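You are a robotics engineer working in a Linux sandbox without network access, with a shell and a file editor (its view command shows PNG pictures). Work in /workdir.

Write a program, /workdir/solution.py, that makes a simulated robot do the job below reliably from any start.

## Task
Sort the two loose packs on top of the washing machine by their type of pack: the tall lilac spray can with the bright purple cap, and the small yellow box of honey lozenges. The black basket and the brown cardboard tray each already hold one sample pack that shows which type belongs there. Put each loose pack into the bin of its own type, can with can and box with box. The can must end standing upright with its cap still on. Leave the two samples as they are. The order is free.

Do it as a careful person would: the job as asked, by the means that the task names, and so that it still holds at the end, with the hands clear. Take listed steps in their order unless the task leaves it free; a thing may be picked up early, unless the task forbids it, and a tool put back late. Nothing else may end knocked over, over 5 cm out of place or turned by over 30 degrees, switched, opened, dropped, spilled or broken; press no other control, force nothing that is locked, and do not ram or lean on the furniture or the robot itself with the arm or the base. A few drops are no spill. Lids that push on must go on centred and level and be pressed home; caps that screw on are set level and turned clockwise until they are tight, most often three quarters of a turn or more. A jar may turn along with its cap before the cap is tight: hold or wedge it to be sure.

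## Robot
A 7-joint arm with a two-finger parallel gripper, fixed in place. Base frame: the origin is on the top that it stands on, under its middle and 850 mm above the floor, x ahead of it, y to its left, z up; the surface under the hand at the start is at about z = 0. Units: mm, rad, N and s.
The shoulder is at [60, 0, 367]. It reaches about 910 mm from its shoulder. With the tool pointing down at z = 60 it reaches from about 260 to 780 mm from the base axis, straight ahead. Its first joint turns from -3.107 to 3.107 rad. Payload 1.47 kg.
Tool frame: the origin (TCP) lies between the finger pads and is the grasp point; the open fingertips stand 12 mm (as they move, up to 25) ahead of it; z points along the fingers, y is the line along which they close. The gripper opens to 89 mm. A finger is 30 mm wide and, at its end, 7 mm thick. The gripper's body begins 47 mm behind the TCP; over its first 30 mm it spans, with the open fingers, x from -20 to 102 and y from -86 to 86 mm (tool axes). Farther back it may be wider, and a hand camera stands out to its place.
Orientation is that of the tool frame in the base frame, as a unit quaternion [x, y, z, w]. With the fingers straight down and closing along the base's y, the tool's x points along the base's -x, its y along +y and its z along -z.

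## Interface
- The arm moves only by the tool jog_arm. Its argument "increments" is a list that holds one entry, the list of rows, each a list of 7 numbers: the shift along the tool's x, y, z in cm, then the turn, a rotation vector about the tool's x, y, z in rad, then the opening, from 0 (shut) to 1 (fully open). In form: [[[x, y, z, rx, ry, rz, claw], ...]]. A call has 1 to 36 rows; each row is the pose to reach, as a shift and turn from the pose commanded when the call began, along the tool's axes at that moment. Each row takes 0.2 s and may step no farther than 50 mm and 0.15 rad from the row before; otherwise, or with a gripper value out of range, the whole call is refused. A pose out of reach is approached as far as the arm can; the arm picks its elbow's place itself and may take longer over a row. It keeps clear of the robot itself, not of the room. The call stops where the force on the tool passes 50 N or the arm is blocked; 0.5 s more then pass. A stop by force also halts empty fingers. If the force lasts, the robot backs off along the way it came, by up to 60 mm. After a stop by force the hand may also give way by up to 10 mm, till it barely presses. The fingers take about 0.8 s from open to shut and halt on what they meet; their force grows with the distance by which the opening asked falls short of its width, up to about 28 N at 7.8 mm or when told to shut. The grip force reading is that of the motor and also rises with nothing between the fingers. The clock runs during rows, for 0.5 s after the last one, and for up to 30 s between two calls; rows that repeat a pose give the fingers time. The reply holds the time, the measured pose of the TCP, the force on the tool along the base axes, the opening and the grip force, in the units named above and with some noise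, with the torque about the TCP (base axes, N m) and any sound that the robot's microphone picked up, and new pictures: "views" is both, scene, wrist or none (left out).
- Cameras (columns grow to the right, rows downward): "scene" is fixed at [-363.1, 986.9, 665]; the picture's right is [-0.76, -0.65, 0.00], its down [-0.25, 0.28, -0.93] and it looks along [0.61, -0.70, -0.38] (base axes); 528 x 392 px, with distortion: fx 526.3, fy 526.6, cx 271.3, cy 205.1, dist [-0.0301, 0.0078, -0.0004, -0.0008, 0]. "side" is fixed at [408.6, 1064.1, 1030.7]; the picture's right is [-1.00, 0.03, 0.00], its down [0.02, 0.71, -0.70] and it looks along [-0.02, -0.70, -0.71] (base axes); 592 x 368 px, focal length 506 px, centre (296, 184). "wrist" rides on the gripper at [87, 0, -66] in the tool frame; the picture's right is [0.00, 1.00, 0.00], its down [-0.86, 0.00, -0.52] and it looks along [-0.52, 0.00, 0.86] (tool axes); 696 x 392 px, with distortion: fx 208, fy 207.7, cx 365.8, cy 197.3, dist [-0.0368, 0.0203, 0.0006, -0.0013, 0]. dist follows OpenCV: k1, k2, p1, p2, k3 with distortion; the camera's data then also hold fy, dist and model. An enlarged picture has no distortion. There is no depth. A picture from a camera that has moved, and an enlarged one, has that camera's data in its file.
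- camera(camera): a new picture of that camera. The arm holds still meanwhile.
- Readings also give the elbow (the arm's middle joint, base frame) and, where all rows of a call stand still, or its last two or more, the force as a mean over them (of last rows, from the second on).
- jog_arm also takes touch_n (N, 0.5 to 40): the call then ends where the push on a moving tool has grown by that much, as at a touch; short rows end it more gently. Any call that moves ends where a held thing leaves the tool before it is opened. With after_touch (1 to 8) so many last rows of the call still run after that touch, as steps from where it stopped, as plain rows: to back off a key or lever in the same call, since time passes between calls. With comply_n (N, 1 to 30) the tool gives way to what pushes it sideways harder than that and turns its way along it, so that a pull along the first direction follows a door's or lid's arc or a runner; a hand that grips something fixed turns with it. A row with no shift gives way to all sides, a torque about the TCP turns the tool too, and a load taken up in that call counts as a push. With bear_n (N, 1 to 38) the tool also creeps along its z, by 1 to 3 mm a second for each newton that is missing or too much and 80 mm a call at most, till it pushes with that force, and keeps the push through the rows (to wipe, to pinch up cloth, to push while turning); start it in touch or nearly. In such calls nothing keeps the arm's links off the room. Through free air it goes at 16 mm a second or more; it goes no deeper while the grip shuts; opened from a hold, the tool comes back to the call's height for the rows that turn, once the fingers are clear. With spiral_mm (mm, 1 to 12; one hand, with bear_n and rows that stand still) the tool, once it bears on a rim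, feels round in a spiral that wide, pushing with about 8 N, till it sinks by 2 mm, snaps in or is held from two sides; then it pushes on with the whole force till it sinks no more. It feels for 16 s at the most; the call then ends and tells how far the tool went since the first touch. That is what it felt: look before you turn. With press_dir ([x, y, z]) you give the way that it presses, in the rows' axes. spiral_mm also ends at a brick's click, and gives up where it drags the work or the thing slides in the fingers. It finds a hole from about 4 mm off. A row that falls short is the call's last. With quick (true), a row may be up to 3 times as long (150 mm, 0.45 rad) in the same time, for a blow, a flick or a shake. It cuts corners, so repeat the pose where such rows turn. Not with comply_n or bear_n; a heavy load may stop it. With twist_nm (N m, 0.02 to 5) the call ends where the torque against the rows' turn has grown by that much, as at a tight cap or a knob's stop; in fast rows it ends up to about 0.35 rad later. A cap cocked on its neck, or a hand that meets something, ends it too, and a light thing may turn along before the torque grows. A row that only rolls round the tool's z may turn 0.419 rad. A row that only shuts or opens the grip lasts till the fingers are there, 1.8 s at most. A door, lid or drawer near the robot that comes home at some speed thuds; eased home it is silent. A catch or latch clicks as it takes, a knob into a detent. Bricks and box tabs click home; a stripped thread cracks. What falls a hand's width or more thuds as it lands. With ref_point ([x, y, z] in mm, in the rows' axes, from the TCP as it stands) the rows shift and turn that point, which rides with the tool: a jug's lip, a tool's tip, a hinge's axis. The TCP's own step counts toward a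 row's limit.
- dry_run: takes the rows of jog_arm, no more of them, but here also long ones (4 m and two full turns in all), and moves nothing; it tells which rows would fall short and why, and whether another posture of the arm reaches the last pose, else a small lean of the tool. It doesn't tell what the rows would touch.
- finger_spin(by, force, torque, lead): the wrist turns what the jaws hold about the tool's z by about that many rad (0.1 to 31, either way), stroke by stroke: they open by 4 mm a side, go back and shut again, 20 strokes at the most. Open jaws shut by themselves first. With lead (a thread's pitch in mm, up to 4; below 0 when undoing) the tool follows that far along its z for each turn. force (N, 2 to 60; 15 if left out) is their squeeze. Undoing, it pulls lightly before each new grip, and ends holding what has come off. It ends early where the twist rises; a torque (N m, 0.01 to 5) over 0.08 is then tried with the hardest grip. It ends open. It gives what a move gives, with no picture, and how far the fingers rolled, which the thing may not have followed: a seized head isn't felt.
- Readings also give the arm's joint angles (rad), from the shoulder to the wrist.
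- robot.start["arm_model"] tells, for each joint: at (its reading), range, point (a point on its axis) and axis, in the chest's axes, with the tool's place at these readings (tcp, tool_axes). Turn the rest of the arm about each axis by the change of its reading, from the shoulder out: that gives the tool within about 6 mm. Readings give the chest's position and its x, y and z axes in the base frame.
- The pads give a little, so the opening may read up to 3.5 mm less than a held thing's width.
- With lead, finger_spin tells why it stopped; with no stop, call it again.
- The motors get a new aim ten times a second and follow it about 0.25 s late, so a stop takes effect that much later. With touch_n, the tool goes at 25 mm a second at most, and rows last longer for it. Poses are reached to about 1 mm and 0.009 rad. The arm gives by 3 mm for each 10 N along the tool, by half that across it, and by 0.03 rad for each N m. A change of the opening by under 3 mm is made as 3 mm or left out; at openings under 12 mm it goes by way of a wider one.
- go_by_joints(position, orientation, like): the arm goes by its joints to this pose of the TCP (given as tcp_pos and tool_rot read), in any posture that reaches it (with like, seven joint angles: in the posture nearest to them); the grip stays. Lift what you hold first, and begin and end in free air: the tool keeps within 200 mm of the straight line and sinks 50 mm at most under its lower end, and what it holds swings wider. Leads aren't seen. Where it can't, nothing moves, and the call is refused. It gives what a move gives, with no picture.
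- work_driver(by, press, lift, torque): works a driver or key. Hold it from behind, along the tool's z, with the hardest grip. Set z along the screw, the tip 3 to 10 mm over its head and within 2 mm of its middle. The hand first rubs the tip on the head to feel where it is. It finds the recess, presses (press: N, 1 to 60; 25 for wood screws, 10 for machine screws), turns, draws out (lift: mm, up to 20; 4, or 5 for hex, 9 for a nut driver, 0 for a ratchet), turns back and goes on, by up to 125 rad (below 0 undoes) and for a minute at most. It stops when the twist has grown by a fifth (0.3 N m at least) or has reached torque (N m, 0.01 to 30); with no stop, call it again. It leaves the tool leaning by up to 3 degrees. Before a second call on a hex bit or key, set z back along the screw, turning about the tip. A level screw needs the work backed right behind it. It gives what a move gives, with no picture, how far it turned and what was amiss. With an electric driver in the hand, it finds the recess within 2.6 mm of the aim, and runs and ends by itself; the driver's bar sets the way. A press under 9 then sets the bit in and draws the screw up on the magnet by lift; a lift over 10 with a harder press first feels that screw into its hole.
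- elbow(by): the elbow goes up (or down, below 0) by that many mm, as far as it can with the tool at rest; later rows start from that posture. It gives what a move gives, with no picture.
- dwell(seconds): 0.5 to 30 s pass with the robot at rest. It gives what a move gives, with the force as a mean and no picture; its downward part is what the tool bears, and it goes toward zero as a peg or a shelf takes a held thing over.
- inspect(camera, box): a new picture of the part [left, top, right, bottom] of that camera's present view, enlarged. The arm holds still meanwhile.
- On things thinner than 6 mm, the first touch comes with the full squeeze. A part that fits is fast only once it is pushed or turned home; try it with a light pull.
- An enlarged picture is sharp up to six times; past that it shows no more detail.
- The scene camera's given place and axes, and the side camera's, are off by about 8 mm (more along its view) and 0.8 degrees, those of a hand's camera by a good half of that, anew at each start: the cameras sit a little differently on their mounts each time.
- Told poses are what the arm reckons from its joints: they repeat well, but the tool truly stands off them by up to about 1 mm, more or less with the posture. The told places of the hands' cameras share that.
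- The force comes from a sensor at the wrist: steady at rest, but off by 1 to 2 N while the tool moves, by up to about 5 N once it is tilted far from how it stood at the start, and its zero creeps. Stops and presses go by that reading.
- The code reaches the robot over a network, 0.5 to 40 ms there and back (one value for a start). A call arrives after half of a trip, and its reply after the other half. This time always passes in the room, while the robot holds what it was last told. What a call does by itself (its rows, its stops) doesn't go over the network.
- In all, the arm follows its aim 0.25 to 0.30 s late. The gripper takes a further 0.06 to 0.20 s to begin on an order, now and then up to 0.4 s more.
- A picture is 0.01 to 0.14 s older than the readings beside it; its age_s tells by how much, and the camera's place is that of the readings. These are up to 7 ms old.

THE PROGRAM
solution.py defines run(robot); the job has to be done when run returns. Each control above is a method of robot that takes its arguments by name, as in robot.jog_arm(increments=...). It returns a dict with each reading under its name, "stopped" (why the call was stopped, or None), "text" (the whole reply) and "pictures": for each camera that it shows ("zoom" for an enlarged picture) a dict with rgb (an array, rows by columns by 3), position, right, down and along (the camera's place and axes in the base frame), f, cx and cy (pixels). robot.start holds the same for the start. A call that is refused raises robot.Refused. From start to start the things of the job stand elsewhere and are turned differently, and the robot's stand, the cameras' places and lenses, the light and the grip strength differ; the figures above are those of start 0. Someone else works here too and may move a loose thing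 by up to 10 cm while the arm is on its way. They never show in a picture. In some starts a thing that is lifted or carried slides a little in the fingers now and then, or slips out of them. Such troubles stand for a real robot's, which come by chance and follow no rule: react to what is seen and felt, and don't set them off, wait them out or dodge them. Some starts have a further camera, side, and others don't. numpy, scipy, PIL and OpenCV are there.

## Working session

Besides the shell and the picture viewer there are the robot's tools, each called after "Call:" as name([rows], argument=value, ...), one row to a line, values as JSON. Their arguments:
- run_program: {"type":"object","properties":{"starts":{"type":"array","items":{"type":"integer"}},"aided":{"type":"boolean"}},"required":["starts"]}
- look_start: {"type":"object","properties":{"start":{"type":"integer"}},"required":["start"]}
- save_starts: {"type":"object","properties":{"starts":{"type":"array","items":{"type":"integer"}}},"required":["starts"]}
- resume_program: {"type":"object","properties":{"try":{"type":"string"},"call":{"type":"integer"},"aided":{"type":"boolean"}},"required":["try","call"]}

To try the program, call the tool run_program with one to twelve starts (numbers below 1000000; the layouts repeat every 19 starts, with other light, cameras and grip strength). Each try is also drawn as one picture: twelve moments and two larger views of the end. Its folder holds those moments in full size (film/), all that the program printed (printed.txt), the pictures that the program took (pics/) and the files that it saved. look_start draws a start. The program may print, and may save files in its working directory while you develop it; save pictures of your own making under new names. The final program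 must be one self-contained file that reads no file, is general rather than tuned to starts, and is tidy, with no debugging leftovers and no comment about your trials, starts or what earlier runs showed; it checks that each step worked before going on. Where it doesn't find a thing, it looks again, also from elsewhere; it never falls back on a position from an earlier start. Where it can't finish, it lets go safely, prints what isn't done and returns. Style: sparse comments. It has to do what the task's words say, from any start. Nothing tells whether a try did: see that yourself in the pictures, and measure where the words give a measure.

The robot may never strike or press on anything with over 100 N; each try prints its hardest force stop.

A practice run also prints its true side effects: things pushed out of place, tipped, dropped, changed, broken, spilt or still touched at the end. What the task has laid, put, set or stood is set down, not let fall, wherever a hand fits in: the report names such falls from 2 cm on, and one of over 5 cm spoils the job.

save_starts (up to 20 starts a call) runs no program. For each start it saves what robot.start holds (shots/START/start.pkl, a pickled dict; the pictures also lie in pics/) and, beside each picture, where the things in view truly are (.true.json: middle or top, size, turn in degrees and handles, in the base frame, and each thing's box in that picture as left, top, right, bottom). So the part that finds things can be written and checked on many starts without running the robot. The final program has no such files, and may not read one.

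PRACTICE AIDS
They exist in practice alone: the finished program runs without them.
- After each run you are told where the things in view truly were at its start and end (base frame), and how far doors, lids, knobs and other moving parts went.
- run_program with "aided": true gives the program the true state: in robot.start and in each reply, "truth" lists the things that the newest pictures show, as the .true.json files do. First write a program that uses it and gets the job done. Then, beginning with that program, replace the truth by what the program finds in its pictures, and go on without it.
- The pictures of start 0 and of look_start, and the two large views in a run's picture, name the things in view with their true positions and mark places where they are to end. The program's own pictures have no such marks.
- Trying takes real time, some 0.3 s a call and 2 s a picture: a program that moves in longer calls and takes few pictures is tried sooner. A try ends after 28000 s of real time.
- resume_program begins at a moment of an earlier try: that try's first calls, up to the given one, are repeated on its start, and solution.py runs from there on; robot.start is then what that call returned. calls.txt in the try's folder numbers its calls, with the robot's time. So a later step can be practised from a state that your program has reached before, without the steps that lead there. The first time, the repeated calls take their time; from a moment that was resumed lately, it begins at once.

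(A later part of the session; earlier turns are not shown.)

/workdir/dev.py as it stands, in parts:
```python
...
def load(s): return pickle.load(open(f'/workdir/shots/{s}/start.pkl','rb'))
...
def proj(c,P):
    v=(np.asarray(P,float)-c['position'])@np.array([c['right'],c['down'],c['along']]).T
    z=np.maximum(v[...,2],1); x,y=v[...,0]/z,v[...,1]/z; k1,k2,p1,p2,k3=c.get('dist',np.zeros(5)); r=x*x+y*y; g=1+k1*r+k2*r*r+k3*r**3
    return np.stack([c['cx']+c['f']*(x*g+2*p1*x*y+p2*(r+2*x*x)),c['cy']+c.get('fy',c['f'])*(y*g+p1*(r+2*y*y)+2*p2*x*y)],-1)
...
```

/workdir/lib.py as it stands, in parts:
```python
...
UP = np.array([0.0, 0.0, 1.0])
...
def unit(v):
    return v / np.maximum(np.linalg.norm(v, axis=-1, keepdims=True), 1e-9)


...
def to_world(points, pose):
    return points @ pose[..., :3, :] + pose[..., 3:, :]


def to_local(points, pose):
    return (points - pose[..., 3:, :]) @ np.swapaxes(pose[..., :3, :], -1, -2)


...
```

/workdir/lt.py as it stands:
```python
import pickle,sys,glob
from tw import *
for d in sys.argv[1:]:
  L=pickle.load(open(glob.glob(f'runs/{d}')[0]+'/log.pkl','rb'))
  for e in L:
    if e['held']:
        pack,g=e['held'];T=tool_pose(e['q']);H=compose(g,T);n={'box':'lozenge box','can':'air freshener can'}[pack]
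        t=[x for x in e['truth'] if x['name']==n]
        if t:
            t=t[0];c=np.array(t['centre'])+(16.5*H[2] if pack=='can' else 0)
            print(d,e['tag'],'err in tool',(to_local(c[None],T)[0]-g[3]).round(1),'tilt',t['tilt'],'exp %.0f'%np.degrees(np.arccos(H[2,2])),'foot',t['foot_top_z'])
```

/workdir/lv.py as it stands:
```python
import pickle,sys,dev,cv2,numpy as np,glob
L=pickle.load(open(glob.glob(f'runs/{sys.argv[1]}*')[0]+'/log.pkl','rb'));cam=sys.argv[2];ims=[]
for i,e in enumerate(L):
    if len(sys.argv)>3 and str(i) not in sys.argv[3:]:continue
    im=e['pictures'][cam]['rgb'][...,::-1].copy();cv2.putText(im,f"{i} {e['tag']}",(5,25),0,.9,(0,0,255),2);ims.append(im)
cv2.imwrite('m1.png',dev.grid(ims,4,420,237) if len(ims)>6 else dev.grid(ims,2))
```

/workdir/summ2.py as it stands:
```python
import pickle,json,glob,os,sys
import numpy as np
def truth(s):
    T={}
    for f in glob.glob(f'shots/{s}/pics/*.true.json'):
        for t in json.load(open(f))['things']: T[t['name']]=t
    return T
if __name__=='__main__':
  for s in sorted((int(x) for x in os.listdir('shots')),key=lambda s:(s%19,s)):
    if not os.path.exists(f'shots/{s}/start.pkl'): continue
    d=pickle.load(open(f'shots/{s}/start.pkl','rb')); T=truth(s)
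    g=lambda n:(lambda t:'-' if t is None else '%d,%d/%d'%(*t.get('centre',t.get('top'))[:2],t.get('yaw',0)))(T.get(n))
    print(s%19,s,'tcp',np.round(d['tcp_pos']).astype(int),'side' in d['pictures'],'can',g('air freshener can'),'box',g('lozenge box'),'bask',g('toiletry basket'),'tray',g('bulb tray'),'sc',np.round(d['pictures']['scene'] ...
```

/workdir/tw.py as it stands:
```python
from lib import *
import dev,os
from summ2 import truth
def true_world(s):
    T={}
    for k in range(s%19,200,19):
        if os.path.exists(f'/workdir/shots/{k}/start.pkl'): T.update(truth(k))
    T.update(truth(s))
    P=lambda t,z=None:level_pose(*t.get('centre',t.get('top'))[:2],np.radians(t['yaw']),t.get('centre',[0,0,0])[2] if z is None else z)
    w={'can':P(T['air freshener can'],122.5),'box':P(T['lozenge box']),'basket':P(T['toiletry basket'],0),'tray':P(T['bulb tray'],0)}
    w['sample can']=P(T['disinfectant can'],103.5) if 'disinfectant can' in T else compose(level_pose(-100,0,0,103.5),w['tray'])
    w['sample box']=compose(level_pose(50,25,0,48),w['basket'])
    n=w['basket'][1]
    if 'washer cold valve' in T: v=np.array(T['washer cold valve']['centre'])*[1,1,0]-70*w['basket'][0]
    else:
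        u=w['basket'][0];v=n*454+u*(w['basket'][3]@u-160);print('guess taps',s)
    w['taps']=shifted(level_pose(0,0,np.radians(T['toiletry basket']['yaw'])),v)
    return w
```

Call:
run_program(starts=[0,11,16,13,26,18,22,28], aided=true)

```text
start 0: the program ran to its end; ended at 37 s after 39 calls; force stops 0; side effects: none; picture: runs/010_start0/film.png
truly, at the start (base frame, mm): lozenge box middle [233.0, 153.0, 35.0], turned 32.0 degrees; air freshener can middle [497.0, 288.0, 106.0], turned 24.0 degrees; bulb tray top [711.0, 222.0, 3.0], turned -135.0 degrees; air freshener can cap middle [497.0, 288.0, 220.0], turned 24.0 degrees; washing machine program dial middle [283.0, 459.0, -73.0], turned to 0.0 degrees (shut 0.0, open 315.0); washing machine power button middle [179.0, 344.0, -89.0], slid to -0.0 (shut 0.0, open 2.0); washing machine start button middle [105.0, 270.0, -89.0], slid to -0.0 (shut 0.0, open 2.0); toiletry basket middle [513.0, -4.0, 59.0], turned -135.0 degrees
truly, at the end (base frame, mm): lozenge box middle [474.0, 226.0, 12.0], turned -26.0 degrees; air freshener can middle [497.0, 288.0, 106.0], turned 24.0 degrees; bulb tray top [711.0, 222.0, 3.0], turned -135.0 degrees; air freshener can cap middle [497.0, 288.0, 220.0], turned 24.0 degrees; toiletry basket middle [513.0, -4.0, 59.0], turned -135.0 degrees; face mask box middle [496.0, -57.0, 49.0], turned -135.0 degrees; washer cold valve middle [639.0, -3.0, 170.0], turned to 90.0 degrees (shut 0.0, open 90.0); washer hot valve middle [738.0, 96.0, 170.0], turned to 90.0 degrees (shut 0.0, open 90.0); bulb tray middle [711.0, 222.0, 18.0], turned -135.0 degrees; washing machine power button middle [179.0, 344.0, -89.0], slid to -0.0 (shut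 0.0, open 2.0); washing machine program dial middle [283.0, 459.0, -73.0], turned to 0.0 degrees (shut 0.0, open 315.0); disinfectant can cap middle [782.0, 293.0, 179.0], turned -135.0 degrees; washing machine start button middle [105.0, 270.0, -89.0], slid to -0.0 (shut 0.0, open 2.0); disinfectant can middle [782.0, 293.0, 87.0], turned -135.0 degrees; handkerchief middle [107.0, -66.0, 1.0], its own corners [[99.0, 117.0, 1.0], [-68.0, -28.0, 1.0], [114.0, -240.0, 1.0], [281.0, -95.0, 1.0]], 100% lying open; washing machine soap drawer middle [476.0, 522.0, -80.0], slid to 0.0 (shut 0.0, open 200.0)
truly, parts that move: washing machine program dial turns from 0 (shut) to 315 (open) degrees: 0 at the start, 0 to 0 on the way, 0 at the end; washing machine power button slides from 0 (shut) to 2 (open) mm: -0 at the start, -0 to -0 on the way, -0 at the end; washing machine start button slides from 0 (shut) to 2 (open) mm: -0 at the start, -0 to -0 on the way, -0 at the end; tumble dryer water tank slides from 0 (shut) to 200 (open) mm: 0 at the start, 0 to 0 on the way, 0 at the end; washing machine soap drawer slides from 0 (shut) to 200 (open) mm: 0 at the start, 0 to 0 on the way, 0 at the end; washer cold valve turns from 0 (shut) to 90 (open) degrees: 90 at the start, 90 to 90 on the way, 90 at the end; washer hot valve turns from 0 (shut) to 90 (open) degrees: 90 at the start, 90 to 90 on the way, 90 at the end
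box cost 5463
closed w 23.5 8.2 fz 0.5 |lifted w 23.5 8.2 fz -0.7 |!! Interrupted('stopped in row 6: the held thing left the tool; the commanded pose is now the measured one')
at w 20.9 0.0 fz 0.0 stopped in row 6:|

start 11: the program ran to its end; ended at 87 s after 89 calls; force stops 0; side effects: none; picture: runs/010_start11/film.png
truly, at the start (base frame, mm): lozenge box middle [190.0, 159.0, 35.0], turned -43.0 degrees; black basket top [366.0, 144.0, 3.0], turned -135.0 degrees; air freshener can middle [310.0, 380.0, 106.0], turned 129.0 degrees; bulb tray top [563.0, 370.0, 3.0], turned -135.0 degrees; air freshener can cap middle [310.0, 380.0, 220.0], turned 129.0 degrees; toiletry basket middle [366.0, 144.0, 59.0], turned -135.0 degrees; washing machine power button middle [179.0, 344.0, -89.0], slid to -0.0 (shut 0.0, open 2.0); face mask box middle [348.0, 91.0, 49.0], turned -135.0 degrees; washing machine program dial middle [283.0, 459.0, -73.0], turned to 0.0 degrees (shut 0.0, open 315.0); washing machine start button middle [105.0, 270.0, -89.0], slid to -0.0 (shut 0.0, open 2.0)
truly, at the end (base frame, mm): lozenge box middle [402.0, 180.0, 39.0], turned -1.0 degrees; air freshener can middle [535.0, 338.0, 110.0], turned 81.0 degrees; bulb tray top [563.0, 370.0, 3.0], turned -135.0 degrees; air freshener can cap middle [535.0, 338.0, 224.0], turned 81.0 degrees; disinfectant can cap middle [634.0, 441.0, 179.0], turned -135.0 degrees; disinfectant can middle [634.0, 441.0, 87.0], turned -135.0 degrees; washer hot valve middle [738.0, 96.0, 170.0], turned to 90.0 degrees (shut 0.0, open 90.0); bulb tray middle [563.0, 370.0, 18.0], turned -135.0 degrees; washer cold valve middle [639.0, -3.0, 170.0], turned to 90.0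 degrees (shut 0.0, open 90.0); fabric softener bottle middle [650.0, 174.0, 653.0], turned -133.0 degrees; toiletry basket middle [366.0, 144.0, 59.0], turned -135.0 degrees; fabric softener bottle middle [749.0, 277.0, 653.0], turned -137.0 degrees; face mask box middle [348.0, 91.0, 49.0], turned -135.0 degrees
truly, parts that move: washing machine power button slides from 0 (shut) to 2 (open) mm: -0 at the start, -0 to -0 on the way, -0 at the end; washing machine program dial turns from 0 (shut) to 315 (open) degrees: 0 at the start, 0 to 0 on the way, 0 at the end; washing machine start button slides from 0 (shut) to 2 (open) mm: -0 at the start, -0 to -0 on the way, -0 at the end; tumble dryer water tank slides from 0 (shut) to 200 (open) mm: 0 at the start, 0 to 0 on the way, 0 at the end; tumble dryer program dial turns from 0 (shut) to 315 (open) degrees: 0 at the start, 0 to 0 on the way, 0 at the end; washer cold valve turns from 0 (shut) to 90 (open) degrees: 90 at the start, 90 to 90 on the way, 90 at the end; washer hot valve turns from 0 (shut) to 90 (open) degrees: 90 at the start, 90 to 90 on the way, 90 at the end; washing machine soap drawer slides from 0 (shut) to 200 (open) mm: 0 at the start, 0 to 0 on the way, 0 at the end
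box cost 8187
closed w 23.6 8.4 fz 2.7 |lifted w 23.6 7.8 fz -0.6 |over w 23.6 8.0 fz -0.6 |low w 23.6 8.1 fz -0.7 |touch 1.5 w 23.6 7.5 fz 0.2 stopped in row 14|open w 35.2 0.0 fz 0.1 |can cost 1214
closed w 53.5 27.1 fz 3.7 |lifted w 53.5 27.5 fz -0.9 |over w 53.5 27.7 fz -0.9 |low w 53.5 27.3 fz -1.0 |touch 0.6 w 53.5 27.5 fz -0.7 stopped in row 13|open w 82.0 0.1 fz 2.2 |

start 16: the program ran to its end; ended at 98 s after 94 calls; force stops 0; side effects: none; picture: runs/010_start16/film.png
truly, at the start (base frame, mm): lozenge box middle [298.0, 262.0, 35.0], turned -133.0 degrees; black basket top [364.0, 145.0, 3.0], turned -135.0 degrees; air freshener can middle [335.0, 358.0, 106.0], turned -115.0 degrees; bulb tray top [562.0, 371.0, 3.0], turned -135.0 degrees; stain powder tub middle [500.0, 2.0, 586.0], turned -136.0 degrees; stain powder tub middle [413.0, -87.0, 586.0], turned -133.0 degrees; face mask box middle [346.0, 92.0, 49.0], turned -135.0 degrees; stain stick middle [320.0, -132.0, 580.0], turned -143.0 degrees; toiletry basket middle [364.0, 145.0, 59.0], turned -135.0 degrees; air freshener can cap middle [335.0, 358.0, 220.0], turned -115.0 degrees; stain stick middle [354.0, -164.0, 580.0], turned -140.0 degrees; wool wash bottle middle [567.0, 95.0, 623.0], turned -134.0 degrees; washer cold valve middle [639.0, -3.0, 170.0], turned to 90.0 degrees (shut 0.0, open 90.0); stain stick middle [387.0, -199.0, 580.0], turned -143.0 degrees; spray starch can middle [280.0, -185.0, 624.0], turned -137.0 degrees; spray starch can middle [333.0, -235.0, 624.0], turned -128.0 degrees
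truly, at the end (base frame, mm): lozenge box middle [386.0, 176.0, 39.0], turned 135.0 degrees; black basket top [364.0, 145.0, 3.0], turned -135.0 degrees; air freshener can middle [522.0, 332.0, 110.0], turned -98.0 degrees; bulb tray top [562.0, 371.0, 3.0], turned -135.0 degrees; toiletry basket middle [364.0, 145.0, 59.0], turned -135.0 degrees; face mask box middle [346.0, 92.0, 49.0], turned -135.0 degrees; air freshener can cap middle [522.0, 332.0, 224.0], turned -98.0 degrees; washing machine program dial middle [283.0, 459.0, -73.0], turned to 0.0 degrees (shut 0.0, open 315.0); bulb tray middle [562.0, 371.0, 18.0], turned -135.0 degrees; disinfectant can cap middle [633.0, 442.0, 179.0], turned -135.0 degrees; washing machine soap drawer middle [476.0, 522.0, -80.0], slid to 0.0 (shut 0.0, open 200.0); disinfectant can middle [633.0, 442.0, 87.0], turned -135.0 degrees; tumble dryer water tank middle [12.0, 71.0, -82.0], slid to 0.0 (shut 0.0, open 200.0); handkerchief middle [107.0, -66.0, 1.0], its own corners [[99.0, 117.0, 1.0], [-68.0, -28.0, 1.0], [114.0, -240.0, 1.0], [281.0, -95.0, 1.0]], 100% lying open
truly, parts that move: washer cold valve turns from 0 (shut) to 90 (open) degrees: 90 at the start, 90 to 90 on the way, 90 at the end; washer hot valve turns from 0 (shut) to 90 (open) degrees: 90 at the start, 90 to 90 on the way, 90 at the end; washing machine soap drawer slides from 0 (shut) to 200 (open) mm: 0 at the start, 0 to 0 on the way, 0 at the end; tumble dryer water tank slides from 0 (shut) to 200 (open) mm: 0 at the start, 0 to 0 on the way, 0 at the end; washing machine program dial turns from 0 (shut) to 315 (open) degrees: 0 at the start, 0 to 0 on the way, 0 at the end
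escape [-82. 134. -20.]
box cost 6453
closed w 23.7 8.1 fz 0.1 |lifted w 23.7 8.5 fz -0.2 |over w 23.7 8.0 fz -0.2 |low w 23.7 7.8 fz -0.2 |touch 4.4 w 23.7 7.7 fz 0.3 stopped in row 12|open w 35.1 0.1 fz 0.2 |escape [-53.  33.  30.]
can cost 1734
closed w 53.6 27.5 fz 2.0 |lifted w 53.6 27.4 fz -1.8 |over w 53.3 26.6 fz -1.8 |low w 53.3 26.0 fz -2.0 |touch 0.7 w 53.3 26.3 fz -1.4 stopped in row 3:|open w 81.8 0.0 fz 1.6 |

start 13: the program ran to its end; ended at 97 s after 98 calls; force stops 0; side effects: none; picture: runs/010_start13/film.png
truly, at the start (base frame, mm): lozenge box middle [91.0, -300.0, 35.0], turned 12.0 degrees; black basket top [376.0, -340.0, 3.0], turned -90.0 degrees; air freshener can middle [45.0, -207.0, 106.0], turned 86.0 degrees; bulb tray top [356.0, -40.0, 3.0], turned -90.0 degrees; air freshener can cap middle [45.0, -207.0, 220.0], turned 86.0 degrees; stain powder tub middle [352.0, -346.0, 586.0], turned -91.0 degrees; stain powder tub middle [353.0, -470.0, 586.0], turned -88.0 degrees; washer cold valve middle [454.0, -250.0, 170.0], turned to 90.0 degrees (shut 0.0, open 90.0); toiletry basket middle [376.0, -340.0, 59.0], turned -90.0 degrees; face mask box middle [401.0, -390.0, 49.0], turned -90.0 degrees; washer hot valve middle [454.0, -110.0, 170.0], turned to 90.0 degrees (shut 0.0, open 90.0)
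truly, at the end (base frame, mm): lozenge box middle [373.0, -296.0, 39.0], turned 148.0 degrees; black basket top [376.0, -340.0, 3.0], turned -90.0 degrees; air freshener can middle [353.0, -68.0, 110.0], turned 98.0 degrees; toiletry basket middle [376.0, -340.0, 59.0], turned -90.0 degrees; washer cold valve middle [454.0, -250.0, 170.0], turned to 90.0 degrees (shut 0.0, open 90.0); face mask box middle [401.0, -390.0, 49.0], turned -90.0 degrees; air freshener can cap middle [353.0, -68.0, 224.0], turned 98.0 degrees; washer hot valve middle [454.0, -110.0, 170.0], turned to 90.0 degrees (shut 0.0, open 90.0); bulb tray middle [356.0, -40.0, 18.0], turned -90.0 degrees; stain powder tub middle [352.0, -346.0, 586.0], turned -91.0 degrees; disinfectant can cap middle [356.0, 60.0, 179.0], turned -90.0 degrees; stain powder tub middle [353.0, -470.0, 586.0], turned -88.0 degrees; disinfectant can middle [356.0, 60.0, 87.0], turned -90.0 degrees; handkerchief middle [122.0, -671.0, 1.0], its own corners [[-13.0, -547.0, 1.0], [-29.0, -768.0, 1.0], [250.0, -789.0, 1.0], [266.0, -569.0, 1.0]], 100% lying open
truly, parts that move: washer cold valve turns from 0 (shut) to 90 (open) degrees: 90 at the start, 90 to 90 on the way, 90 at the end; washer hot valve turns from 0 (shut) to 90 (open) degrees: 90 at the start, 90 to 90 on the way, 90 at the end; washing machine program dial turns from 0 (shut) to 315 (open) degrees: 0 at the start, 0 to 0 on the way, 0 at the end; washing machine soap drawer slides from 0 (shut) to 200 (open) mm: 0 at the start, 0 to 0 on the way, 0 at the end; tumble dryer water tank slides from 0 (shut) to 200 (open) mm: 0 at the start, 0 to 0 on the way, 0 at the end
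box cost 5336
closed w 23.6 6.5 fz 0.8 |lifted w 23.6 6.9 fz -0.6 |over w 23.6 6.3 fz -0.5 |low w 23.6 6.6 fz -0.4 |touch 0.7 w 23.6 6.9 fz 0.7 stopped in row 3:|open w 35.1 0.0 fz 0.0 |escape [ -91. -113.   30.]
can cost 1433
closed w 53.2 22.2 fz 0.4 |lifted w 53.2 22.1 fz -3.8 |over w 53.2 22.0 fz -3.8 |low w 53.2 22.4 fz -3.7 |touch 0.5 w 53.2 22.1 fz -3.6 stopped in row 3:|open w 81.5 0.0 fz -0.3 |

start 26: the program ran to its end; ended at 112 s after 100 calls; force stops 0; side effects: none; picture: runs/010_start26/film.png
truly, at the start (base frame, mm): lozenge box middle [301.0, 93.0, 35.0], turned -169.0 degrees; air freshener can middle [413.0, 324.0, 106.0], turned 61.0 degrees; bulb tray top [713.0, 220.0, 3.0], turned -135.0 degrees; face mask box middle [498.0, -59.0, 49.0], turned -135.0 degrees; handkerchief middle [107.0, -66.0, 1.0], its own corners [[99.0, 117.0, 1.0], [-68.0, -28.0, 1.0], [114.0, -240.0, 1.0], [281.0, -95.0, 1.0]], 100% lying open; toiletry basket middle [515.0, -6.0, 59.0], turned -135.0 degrees; lint vacuum middle [103.0, -350.0, 26.0], turned -135.0 degrees; stain stick middle [320.0, -132.0, 580.0], turned -143.0 degrees; stain stick middle [354.0, -164.0, 580.0], turned -140.0 degrees; washer cold valve middle [639.0, -3.0, 170.0], turned to 90.0 degrees (shut 0.0, open 90.0); stain powder tub middle [413.0, -87.0, 586.0], turned -133.0 degrees; spray starch can middle [280.0, -185.0, 624.0], turned -137.0 degrees; dryer sheet box middle [192.0, -288.0, 588.0], turned -137.0 degrees; stain powder tub middle [500.0, 2.0, 586.0], turned -136.0 degrees
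truly, at the end (base frame, mm): lozenge box middle [550.0, 36.0, 39.0], turned -90.0 degrees; air freshener can middle [674.0, 180.0, 110.0], turned 69.0 degrees; bulb tray top [713.0, 220.0, 3.0], turned -135.0 degrees; air freshener can cap middle [674.0, 180.0, 224.0], turned 69.0 degrees; disinfectant can cap middle [784.0, 291.0, 179.0], turned -135.0 degrees; bulb tray middle [713.0, 220.0, 18.0], turned -135.0 degrees; disinfectant can middle [784.0, 291.0, 87.0], turned -135.0 degrees; washer hot valve middle [738.0, 96.0, 170.0], turned to 90.0 degrees (shut 0.0, open 90.0); washer cold valve middle [639.0, -3.0, 170.0], turned to 90.0 degrees (shut 0.0, open 90.0); toiletry basket middle [516.0, -6.0, 59.0], turned -135.0 degrees; face mask box middle [498.0, -59.0, 49.0], turned -135.0 degrees; washing machine power button middle [179.0, 344.0, -89.0], slid to -0.0 (shut 0.0, open 2.0)
truly, parts that move: washer cold valve turns from 0 (shut) to 90 (open) degrees: 90 at the start, 90 to 90 on the way, 90 at the end; washer hot valve turns from 0 (shut) to 90 (open) degrees: 90 at the start, 90 to 90 on the way, 90 at the end; washing machine start button slides from 0 (shut) to 2 (open) mm: -0 at the start, -0 to -0 on the way, -0 at the end; washing machine power button slides from 0 (shut) to 2 (open) mm: -0 at the start, -0 to -0 on the way, -0 at the end; tumble dryer water tank slides from 0 (shut) to 200 (open) mm: 0 at the start, 0 to 0 on the way, 0 at the end
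escape [ 69. 132. -20.]
box cost 6211
closed w 23.5 9.9 fz 1.3 |lifted w 23.5 10.0 fz -0.5 |over w 23.5 10.3 fz -0.7 |low w 23.5 10.3 fz -0.3 |touch 0.1 w 23.5 10.4 fz 0.6 stopped in row 11|open w 35.2 0.1 fz 0.4 |can cost 1438
closed w 53.2 27.6 fz 0.0 |lifted w 53.2 27.4 fz -3.5 |over w 53.2 28.1 fz -3.4 |low w 53.2 27.4 fz -3.5 |touch 0.3 w 53.2 27.6 fz -2.5 stopped in row 4:|open w 81.5 0.1 fz 0.1 |

start 18: the program ran to its end; ended at 88 s after 88 calls; force stops 0; side effects: none; picture: runs/010_start18/film.png
truly, at the start (base frame, mm): lozenge box middle [217.0, -320.0, 35.0], turned 176.0 degrees; black basket top [416.0, -65.0, 3.0], turned -45.0 degrees; air freshener can middle [123.0, -182.0, 106.0], turned -143.0 degrees; bulb tray top [182.0, 153.0, 3.0], turned -47.0 degrees; face mask box middle [469.0, -83.0, 49.0], turned -45.0 degrees; toiletry basket middle [416.0, -65.0, 59.0], turned -45.0 degrees; washer cold valve middle [498.0, 145.0, 170.0], turned to 90.0 degrees (shut 0.0, open 90.0); stain stick middle [627.0, -175.0, 580.0], turned -53.0 degrees; stain powder tub middle [582.0, -82.0, 586.0], turned -43.0 degrees; air freshener can cap middle [123.0, -182.0, 220.0], turned -143.0 degrees; stain powder tub middle [493.0, 5.0, 586.0], turned -46.0 degrees; handkerchief middle [561.0, -388.0, 1.0], its own corners [[378.0, -396.0, 1.0], [523.0, -563.0, 1.0], [735.0, -381.0, 1.0], [590.0, -214.0, 1.0]], 100% lying open; spray starch can middle [680.0, -215.0, 624.0], turned -47.0 degrees; spray starch can middle [730.0, -161.0, 624.0], turned -38.0 degrees; washer hot valve middle [399.0, 244.0, 170.0], turned to 90.0 degrees (shut 0.0, open 90.0)
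truly, at the end (base frame, mm): lozenge box middle [381.0, -17.0, 39.0], turned 91.0 degrees; black basket top [416.0, -65.0, 3.0], turned -45.0 degrees; air freshener can middle [228.0, 100.0, 110.0], turned -83.0 degrees; toiletry basket middle [416.0, -65.0, 59.0], turned -45.0 degrees; face mask box middle [469.0, -83.0, 49.0], turned -45.0 degrees; air freshener can cap middle [228.0, 100.0, 224.0], turned -83.0 degrees; washer cold valve middle [498.0, 145.0, 170.0], turned to 90.0 degrees (shut 0.0, open 90.0); bulb tray middle [182.0, 153.0, 18.0], turned -47.0 degrees; handkerchief middle [561.0, -388.0, 1.0], its own corners [[378.0, -396.0, 1.0], [523.0, -563.0, 1.0], [735.0, -381.0, 1.0], [590.0, -214.0, 1.0]], 100% lying open; washer hot valve middle [399.0, 244.0, 170.0], turned to 90.0 degrees (shut 0.0, open 90.0); washing machine program dial middle [36.0, -212.0, -73.0], turned to 0.0 degrees (shut 0.0, open 315.0); stain powder tub middle [493.0, 5.0, 586.0], turned -46.0 degrees
truly, parts that move: washer cold valve turns from 0 (shut) to 90 (open) degrees: 90 at the start, 90 to 90 on the way, 90 at the end; washer hot valve turns from 0 (shut) to 90 (open) degrees: 90 at the start, 90 to 90 on the way, 90 at the end; washing machine program dial turns from 0 (shut) to 315 (open) degrees: 0 at the start, 0 to 0 on the way, 0 at the end; tumble dryer water tank slides from 0 (shut) to 200 (open) mm: 0 at the start, 0 to 0 on the way, 0 at the end; washing machine start button slides from 0 (shut) to 2 (open) mm: -0 at the start, -0 to -0 on the way, -0 at the end; washing machine power button slides from 0 (shut) to 2 (open) mm: -0 at the start, -0 to -0 on the way, -0 at the end; washing machine soap drawer slides from 0 (shut) to 200 (open)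 mm: 0 at the start, 0 to 0 on the way, 0 at the end
box cost 3425
closed w 23.6 10.6 fz 0.1 |lifted w 23.6 9.8 fz -1.0 |over w 23.6 10.0 fz -0.8 |low w 23.6 10.4 fz -0.6 |touch 10.4 w 23.6 9.9 fz -0.1 stopped in row 11|open w 35.2 0.0 fz 0.0 |escape [ -3. -52.  80.]
can cost 2158
closed w 53.6 27.3 fz 0.2 |lifted w 54.0 24.2 fz -3.5 |over w 54.0 24.1 fz -3.0 |low w 54.0 23.7 fz -3.2 |touch 15.9 w 53.6 23.6 fz -3.0 stopped in row 7:|open w 82.0 0.1 fz 0.7 |

start 22: the program ran to its end; ended at 86 s after 88 calls; force stops 0; side effects: none; picture: runs/010_start22/film.png
truly, at the start (base frame, mm): lozenge box middle [424.0, 158.0, 35.0], turned -107.0 degrees; black basket top [501.0, 8.0, 3.0], turned -135.0 degrees; air freshener can middle [431.0, 347.0, 106.0], turned 88.0 degrees; bulb tray top [699.0, 234.0, 3.0], turned -135.0 degrees; stain stick middle [320.0, -132.0, 580.0], turned -143.0 degrees; stain powder tub middle [413.0, -87.0, 586.0], turned -133.0 degrees; stain powder tub middle [500.0, 2.0, 586.0], turned -136.0 degrees; stain powder tub cap middle [413.0, -87.0, 637.0], turned -133.0 degrees; spray starch can middle [280.0, -185.0, 624.0], turned -137.0 degrees; stain powder tub cap middle [500.0, 2.0, 637.0], turned -136.0 degrees; face mask box middle [484.0, -45.0, 49.0], turned -135.0 degrees; spray starch can middle [333.0, -235.0, 624.0], turned -128.0 degrees; toiletry basket middle [501.0, 8.0, 59.0], turned -135.0 degrees; washer cold valve middle [639.0, -3.0, 170.0], turned to 90.0 degrees (shut 0.0, open 90.0); wool wash bottle middle [567.0, 95.0, 623.0], turned -134.0 degrees; dryer sheet box middle [192.0, -288.0, 588.0], turned -137.0 degrees
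truly, at the end (base frame, mm): lozenge box middle [532.0, 44.0, 39.0], turned -179.0 degrees; air freshener can middle [655.0, 190.0, 110.0], turned 80.0 degrees; bulb tray top [699.0, 234.0, 3.0], turned -135.0 degrees; air freshener can cap middle [655.0, 190.0, 224.0], turned 80.0 degrees; disinfectant can cap middle [770.0, 305.0, 179.0], turned -135.0 degrees; disinfectant can middle [770.0, 305.0, 87.0], turned -135.0 degrees; washer hot valve middle [738.0, 96.0, 170.0], turned to 90.0 degrees (shut 0.0, open 90.0); bulb tray middle [699.0, 234.0, 18.0], turned -135.0 degrees; wool wash bottle middle [567.0, 95.0, 623.0], turned -134.0 degrees; fabric softener bottle middle [650.0, 174.0, 653.0], turned -133.0 degrees; washer cold valve middle [639.0, -3.0, 170.0], turned to 90.0 degrees (shut 0.0, open 90.0); fabric softener bottle middle [749.0, 277.0, 653.0], turned -137.0 degrees; toiletry basket middle [501.0, 8.0, 59.0], turned -135.0 degrees; stain powder tub middle [500.0, 2.0, 586.0], turned -136.0 degrees; wool wash bottle middle [619.0, 39.0, 623.0], turned -134.0 degrees; washing machine soap drawer middle [476.0, 522.0, -80.0], slid to 0.0 (shut 0.0, open 200.0)
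truly, parts that move: washer cold valve turns from 0 (shut) to 90 (open) degrees: 90 at the start, 90 to 90 on the way, 90 at the end; washer hot valve turns from 0 (shut) to 90 (open) degrees: 90 at the start, 90 to 90 on the way, 90 at the end; washing machine power button slides from 0 (shut) to 2 (open) mm: -0 at the start, -0 to -0 on the way, -0 at the end; washing machine program dial turns from 0 (shut) to 315 (open) degrees: 0 at the start, 0 to 0 on the way, 0 at the end; washing machine start button slides from 0 (shut) to 2 (open) mm: -0 at the start, -0 to -0 on the way, -0 at the end; washing machine soap drawer slides from 0 (shut) to 200 (open) mm: 0 at the start, 0 to 0 on the way, 0 at the end; tumble dryer water tank slides from 0 (shut) to 200 (open) mm: 0 at the start, 0 to 0 on the way, 0 at the end
escape [ 74. 131.  80.]
box cost 2927
closed w 23.4 10.1 fz 0.0 |lifted w 23.4 9.9 fz -0.8 |over w 23.4 9.6 fz -0.8 |low w 23.4 9.8 fz -0.5 |touch -0.0 w 23.4 10.2 fz 0.5 stopped in row 3:|open w 35.3 0.1 fz 0.4 |escape [-62. 141.  30.]
can cost 1296
closed w 53.2 27.6 fz -1.3 |lifted w 53.2 27.9 fz -4.9 |over w 53.2 27.3 fz -4.7 |low w 53.2 27.1 fz -4.7 |touch 0.6 w 53.2 27.6 fz -3.9 stopped in row 4:|open w 82.2 0.1 fz -1.5 |

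start 28: the program ran to its end; ended at 97 s after 93 calls; force stops 0; side effects: none; picture: runs/010_start28/film.png
truly, at the start (base frame, mm): lozenge box middle [121.0, -421.0, 35.0], turned -87.0 degrees; air freshener can middle [203.0, -154.0, 106.0], turned 91.0 degrees; bulb tray top [344.0, -40.0, 3.0], turned -90.0 degrees; disinfectant can cap middle [344.0, 60.0, 179.0], turned -90.0 degrees; disinfectant can middle [344.0, 60.0, 87.0], turned -90.0 degrees; washer hot valve middle [454.0, -110.0, 170.0], turned to 90.0 degrees (shut 0.0, open 90.0); air freshener can cap middle [203.0, -154.0, 220.0], turned 91.0 degrees; bulb tray middle [344.0, -40.0, 18.0], turned -90.0 degrees; washer cold valve middle [454.0, -250.0, 170.0], turned to 90.0 degrees (shut 0.0, open 90.0); toiletry basket middle [364.0, -340.0, 59.0], turned -90.0 degrees; face mask box middle [389.0, -390.0, 49.0], turned -90.0 degrees
truly, at the end (base frame, mm): lozenge box middle [358.0, -289.0, 39.0], turned -43.0 degrees; black basket top [364.0, -340.0, 3.0], turned -90.0 degrees; air freshener can middle [338.0, -52.0, 110.0], turned 90.0 degrees; bulb tray top [344.0, -40.0, 3.0], turned -90.0 degrees; toiletry basket middle [364.0, -340.0, 59.0], turned -90.0 degrees; washer cold valve middle [454.0, -250.0, 170.0], turned to 90.0 degrees (shut 0.0, open 90.0); face mask box middle [389.0, -390.0, 49.0], turned -90.0 degrees; air freshener can cap middle [338.0, -52.0, 224.0], turned 90.0 degrees; washer hot valve middle [454.0, -110.0, 170.0], turned to 90.0 degrees (shut 0.0, open 90.0); handkerchief middle [122.0, -671.0, 1.0], its own corners [[-13.0, -547.0, 1.0], [-29.0, -768.0, 1.0], [250.0, -789.0, 1.0], [266.0, -569.0, 1.0]], 100% lying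 open; bulb tray middle [344.0, -40.0, 18.0], turned -90.0 degrees; disinfectant can cap middle [344.0, 60.0, 179.0], turned -90.0 degrees
truly, parts that move: washer hot valve turns from 0 (shut) to 90 (open) degrees: 90 at the start, 90 to 90 on the way, 90 at the end; washer cold valve turns from 0 (shut) to 90 (open) degrees: 90 at the start, 90 to 90 on the way, 90 at the end; washing machine program dial turns from 0 (shut) to 315 (open) degrees: 0 at the start, 0 to 0 on the way, 0 at the end; washing machine soap drawer slides from 0 (shut) to 200 (open) mm: 0 at the start, 0 to 0 on the way, 0 at the end; tumble dryer water tank slides from 0 (shut) to 200 (open) mm: 0 at the start, 0 to 0 on the way, 0 at the end
escape [ -6. -51. -20.]
box cost 4108
closed w 23.7 6.9 fz 0.5 |lifted w 23.7 7.4 fz -0.6 |over w 23.7 6.9 fz -0.7 |low w 23.7 6.6 fz -0.8 |touch 0.2 w 23.7 6.6 fz -0.6 stopped in row 12|open w 35.2 0.0 fz 0.2 |escape [-154.  -40.   30.]
can cost 1020
closed w 53.1 21.9 fz 0.1 |lifted w 53.1 22.1 fz -3.7 |over w 53.1 22.1 fz -3.8 |low w 53.1 22.7 fz -3.2 |touch -0.4 w 53.1 22.2 fz -2.9 stopped in row 3:|open w 81.6 0.0 fz 0.4 |
```

```bash
cd /workdir && python lt.py 010_start18 010_start16 010_start11 010_start0 | cut -c5-; python lv.py 010_start18 wrist 10 12 13 14 15 16
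```

```text
start18 lifted box err in tool [1.4 0.3 0.2] tilt 0 exp 0 foot [45.0, 115.0]
start18 over box err in tool [ 1.   0.2 10.1] tilt 0 exp 0 foot [132.0, 202.0]
start18 low box err in tool [ 1.5  0.1 11. ] tilt 0 exp 0 foot [21.0, 91.0]
start18 lifted can err in tool [-15.7  -1.6  -5. ] tilt 6 exp 0 foot [29.0, 247.0]
start18 over can err in tool [-15.7  -0.8  -4.3] tilt 7 exp 0 foot [42.0, 260.0]
start18 low can err in tool [-15.5  -1.   -4.7] tilt 7 exp 0 foot [12.0, 230.0]
start16 lifted box err in tool [-0.4  0.7  0.5] tilt 15 exp 15 foot [44.0, 118.0]
start16 over box err in tool [2.4 0.9 3.6] tilt 19 exp 20 foot [137.0, 232.0]
start16 low box err in tool [2.6 0.5 3.9] tilt 3 exp 3 foot [20.0, 94.0]
start16 lifted can err in tool [ 0.8 -1.2  0.1] tilt 0 exp 0 foot [60.0, 272.0]
start16 over can err in tool [-0.2 -0.   1. ] tilt 0 exp 0 foot [58.0, 271.0]
start16 low can err in tool [ 0.2 -1.   1.2] tilt 0 exp 0 foot [28.0, 240.0]
start11 lifted box err in tool [-0.4  0.   1.1] tilt 15 exp 15 foot [138.0, 212.0]
start11 over box err in tool [-0.4  0.4  1.7] tilt 0 exp 0 foot [140.0, 210.0]
start11 low box err in tool [-0.   0.5  2.2] tilt 0 exp 0 foot [29.0, 100.0]
start11 lifted can err in tool [-0.5  0.2  1.4] tilt 0 exp 0 foot [59.0, 272.0]
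start11 over can err in tool [-0.4  0.4  0.2] tilt 0 exp 0 foot [58.0, 270.0]
start11 low can err in tool [-1.6 -0.9  0.8] tilt 0 exp 0 foot [28.0, 240.0]
start0 lifted box err in tool [ 0.5 -0.6  0.3] tilt 1 exp 0 foot [140.0, 210.0]
start0 after trouble err in tool [ 20.1  16.9 149.6] tilt 90 exp 34 foot [0.0, 24.0]
```

View /workdir/m1.png

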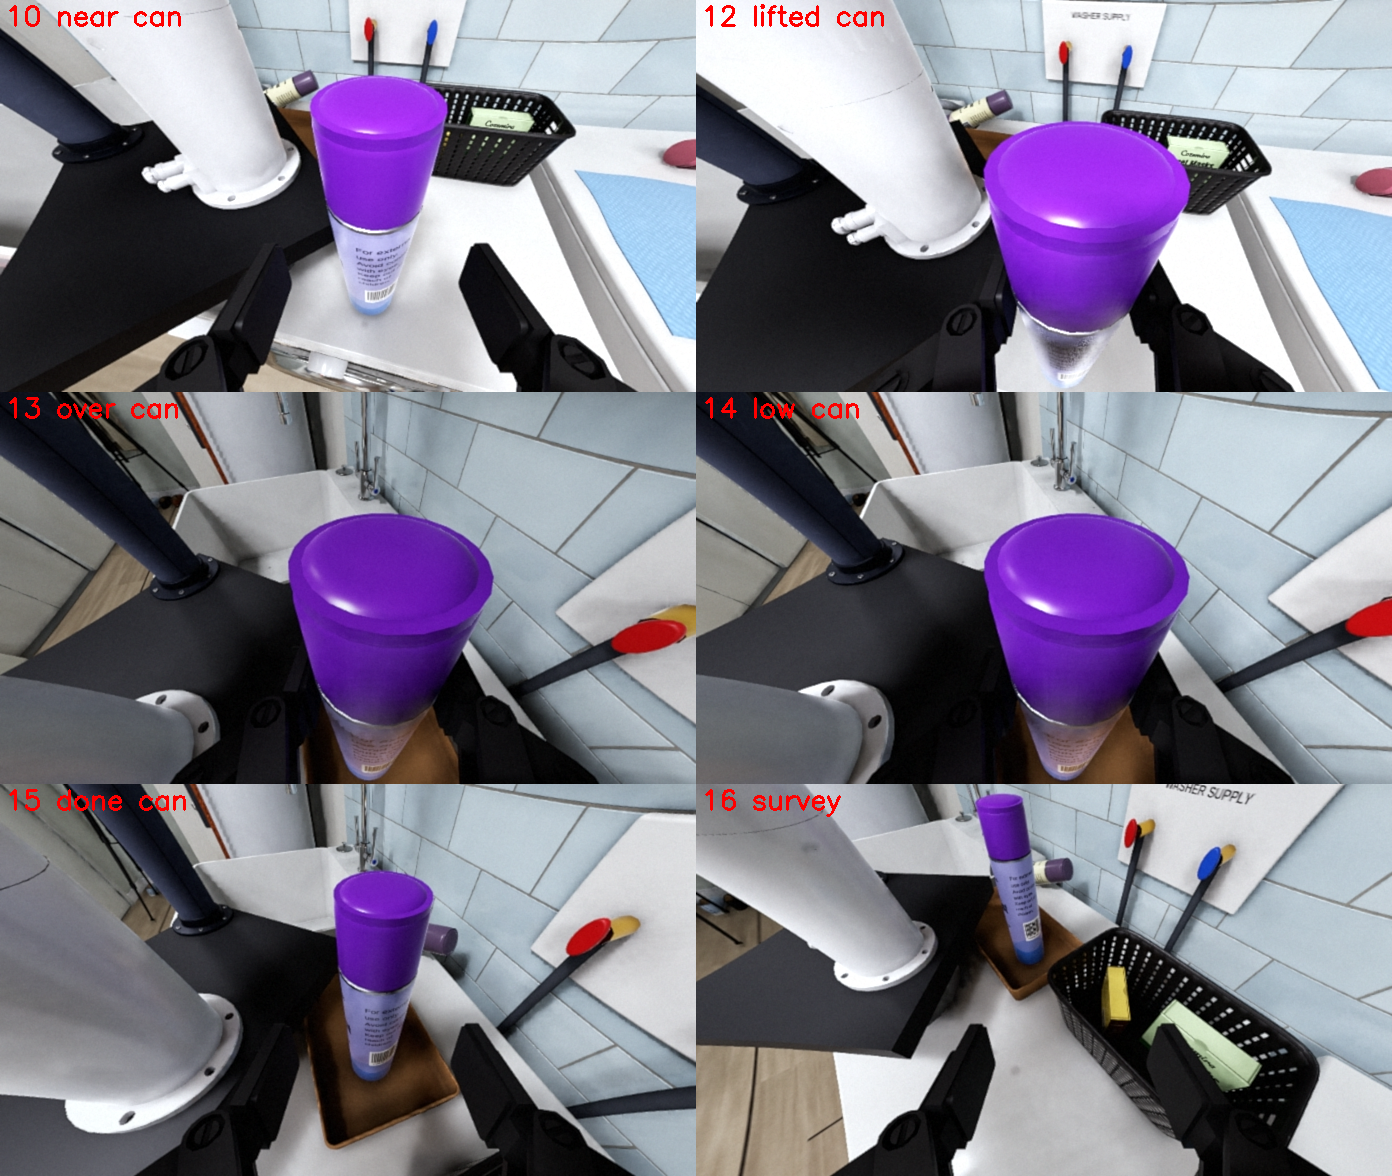

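```bash
cd /workdir && export OMP_NUM_THREADS=1 OPENBLAS_NUM_THREADS=1 && cat > data.py <<'E'
import pickle,glob
from tw import *
def logs(pat='runs/0*'):
    for d in sorted(glob.glob(pat)):
        if d<'runs/008' or not os.path.exists(d+'/log.pkl'):continue
        L=pickle.load(open(d+'/log.pkl','rb'))
        if L:yield d[5:],L
E
cat > col.py <<'E'
from data import *
import cv2,collections
S=collections.defaultdict(list);WB=[]
def add(k,c,hsv,P,T=None):
    v=P-c['position'];ok=v@c['along']>150
    u=np.round(dev.proj(c,P)).astype(int);ok&=(u[:,0]>2)&(u[:,0]<hsv.shape[1]-2)&(u[:,1]>2)&(u[:,1]<215)
    if ok.sum()>=max(1,len(P)//2):
        x=hsv[u[ok,1],u[ok,0]];S[k].append(np.median(x,0))
rng=np.random.default_rng(0)
for d,L in logs():
  for e in L:
    if e['held']:continue
    w=e['world'];c=e['pictures']['wrist'];seen={t['name'] for t in e['truth']};rgb=c['rgb'].astype(np.float32)/255
    hsv=cv2.cvtColor(cv2.GaussianBlur(rgb,(0,0),1),cv2.COLOR_RGB2HSV)
    for n,zs in(('can',{'cap':220,'body':170,'base':25}),('sample can',{'scap':183,'sbody':135})):
        for k,z in zs.items():add(k,c,hsv,w[n][3]*[1,1,0]+z*UP+rng.normal(size=(15,3))*4+22*unit((c['position']-w[n][3])*[1,1,0]))
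    b=w['box'];l=to_local(c['position'][None],b)[0]
    add('boxtop',c,hsv,to_world(rng.uniform(-1,1,(15,3))*[30,3,0]+[0,0,35],b))
    if abs(l[1])>80 and b[3,2]<37:add('boxside',c,hsv,to_world(rng.uniform(-1,1,(15,3))*[30,0,10]+[0,12*np.sign(l[1]),10],b))
    if abs(l[0])>130 and b[3,2]<37:add('boxend',c,hsv,to_world(rng.uniform(-1,1,(15,3))*[0,3,20]+[42*np.sign(l[0]),0,0],b))
    add('sbox',c,hsv,to_world(rng.uniform(-1,1,(15,3))*[30,5,0]+[0,0,45],w['sample box']))
    add('tray',c,hsv,to_world(rng.uniform(-1,1,(25,3))*[130,60,0]+[0,0,20],w['tray']))
    add('basket',c,hsv,to_world(rng.uniform(-1,1,(25,3))*[100,50,0]+[0,0,100],w['basket']))
    add('red',c,hsv,to_world(np.array([[-70,0,170.]]),w['taps']));add('blue',c,hsv,to_world(np.array([[70,0,170.]]),w['taps']))
    add('wall',c,hsv,to_world(rng.uniform(-1,1,(25,3))*[400,0,150]+[0,55,200],w['taps']))
    add('top',c,hsv,to_world(rng.uniform(-1,1,(45,3))*[280,200,0]+[0,-300,0],w['taps']))
    add('floor',c,hsv,to_world(rng.uniform(-1,1,(45,3))*[500,300,0]+[0,-1300,-850],w['taps']))
im=np.full((700,1500,3),255,np.uint8);cols={}
for i,(k,v) in enumerate(S.items()):
    v=np.array(v);print(k,len(v),*[np.percentile(v[:,j],[10,25,50,75,90]).round(2 if j else 0) for j in range(3)])
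E
python col.py
```

```text
Traceback (most recent call last):
  File "/workdir/col.py", line 24, in <module>
    add('red',c,hsv,to_world(np.array([[-70,0,170.]]),w['taps']));add('blue',c,hsv,to_world(np.array([[70,0,170.]]),w['taps']))
                                                      ~^^^^^^^^
KeyError: 'taps'
```

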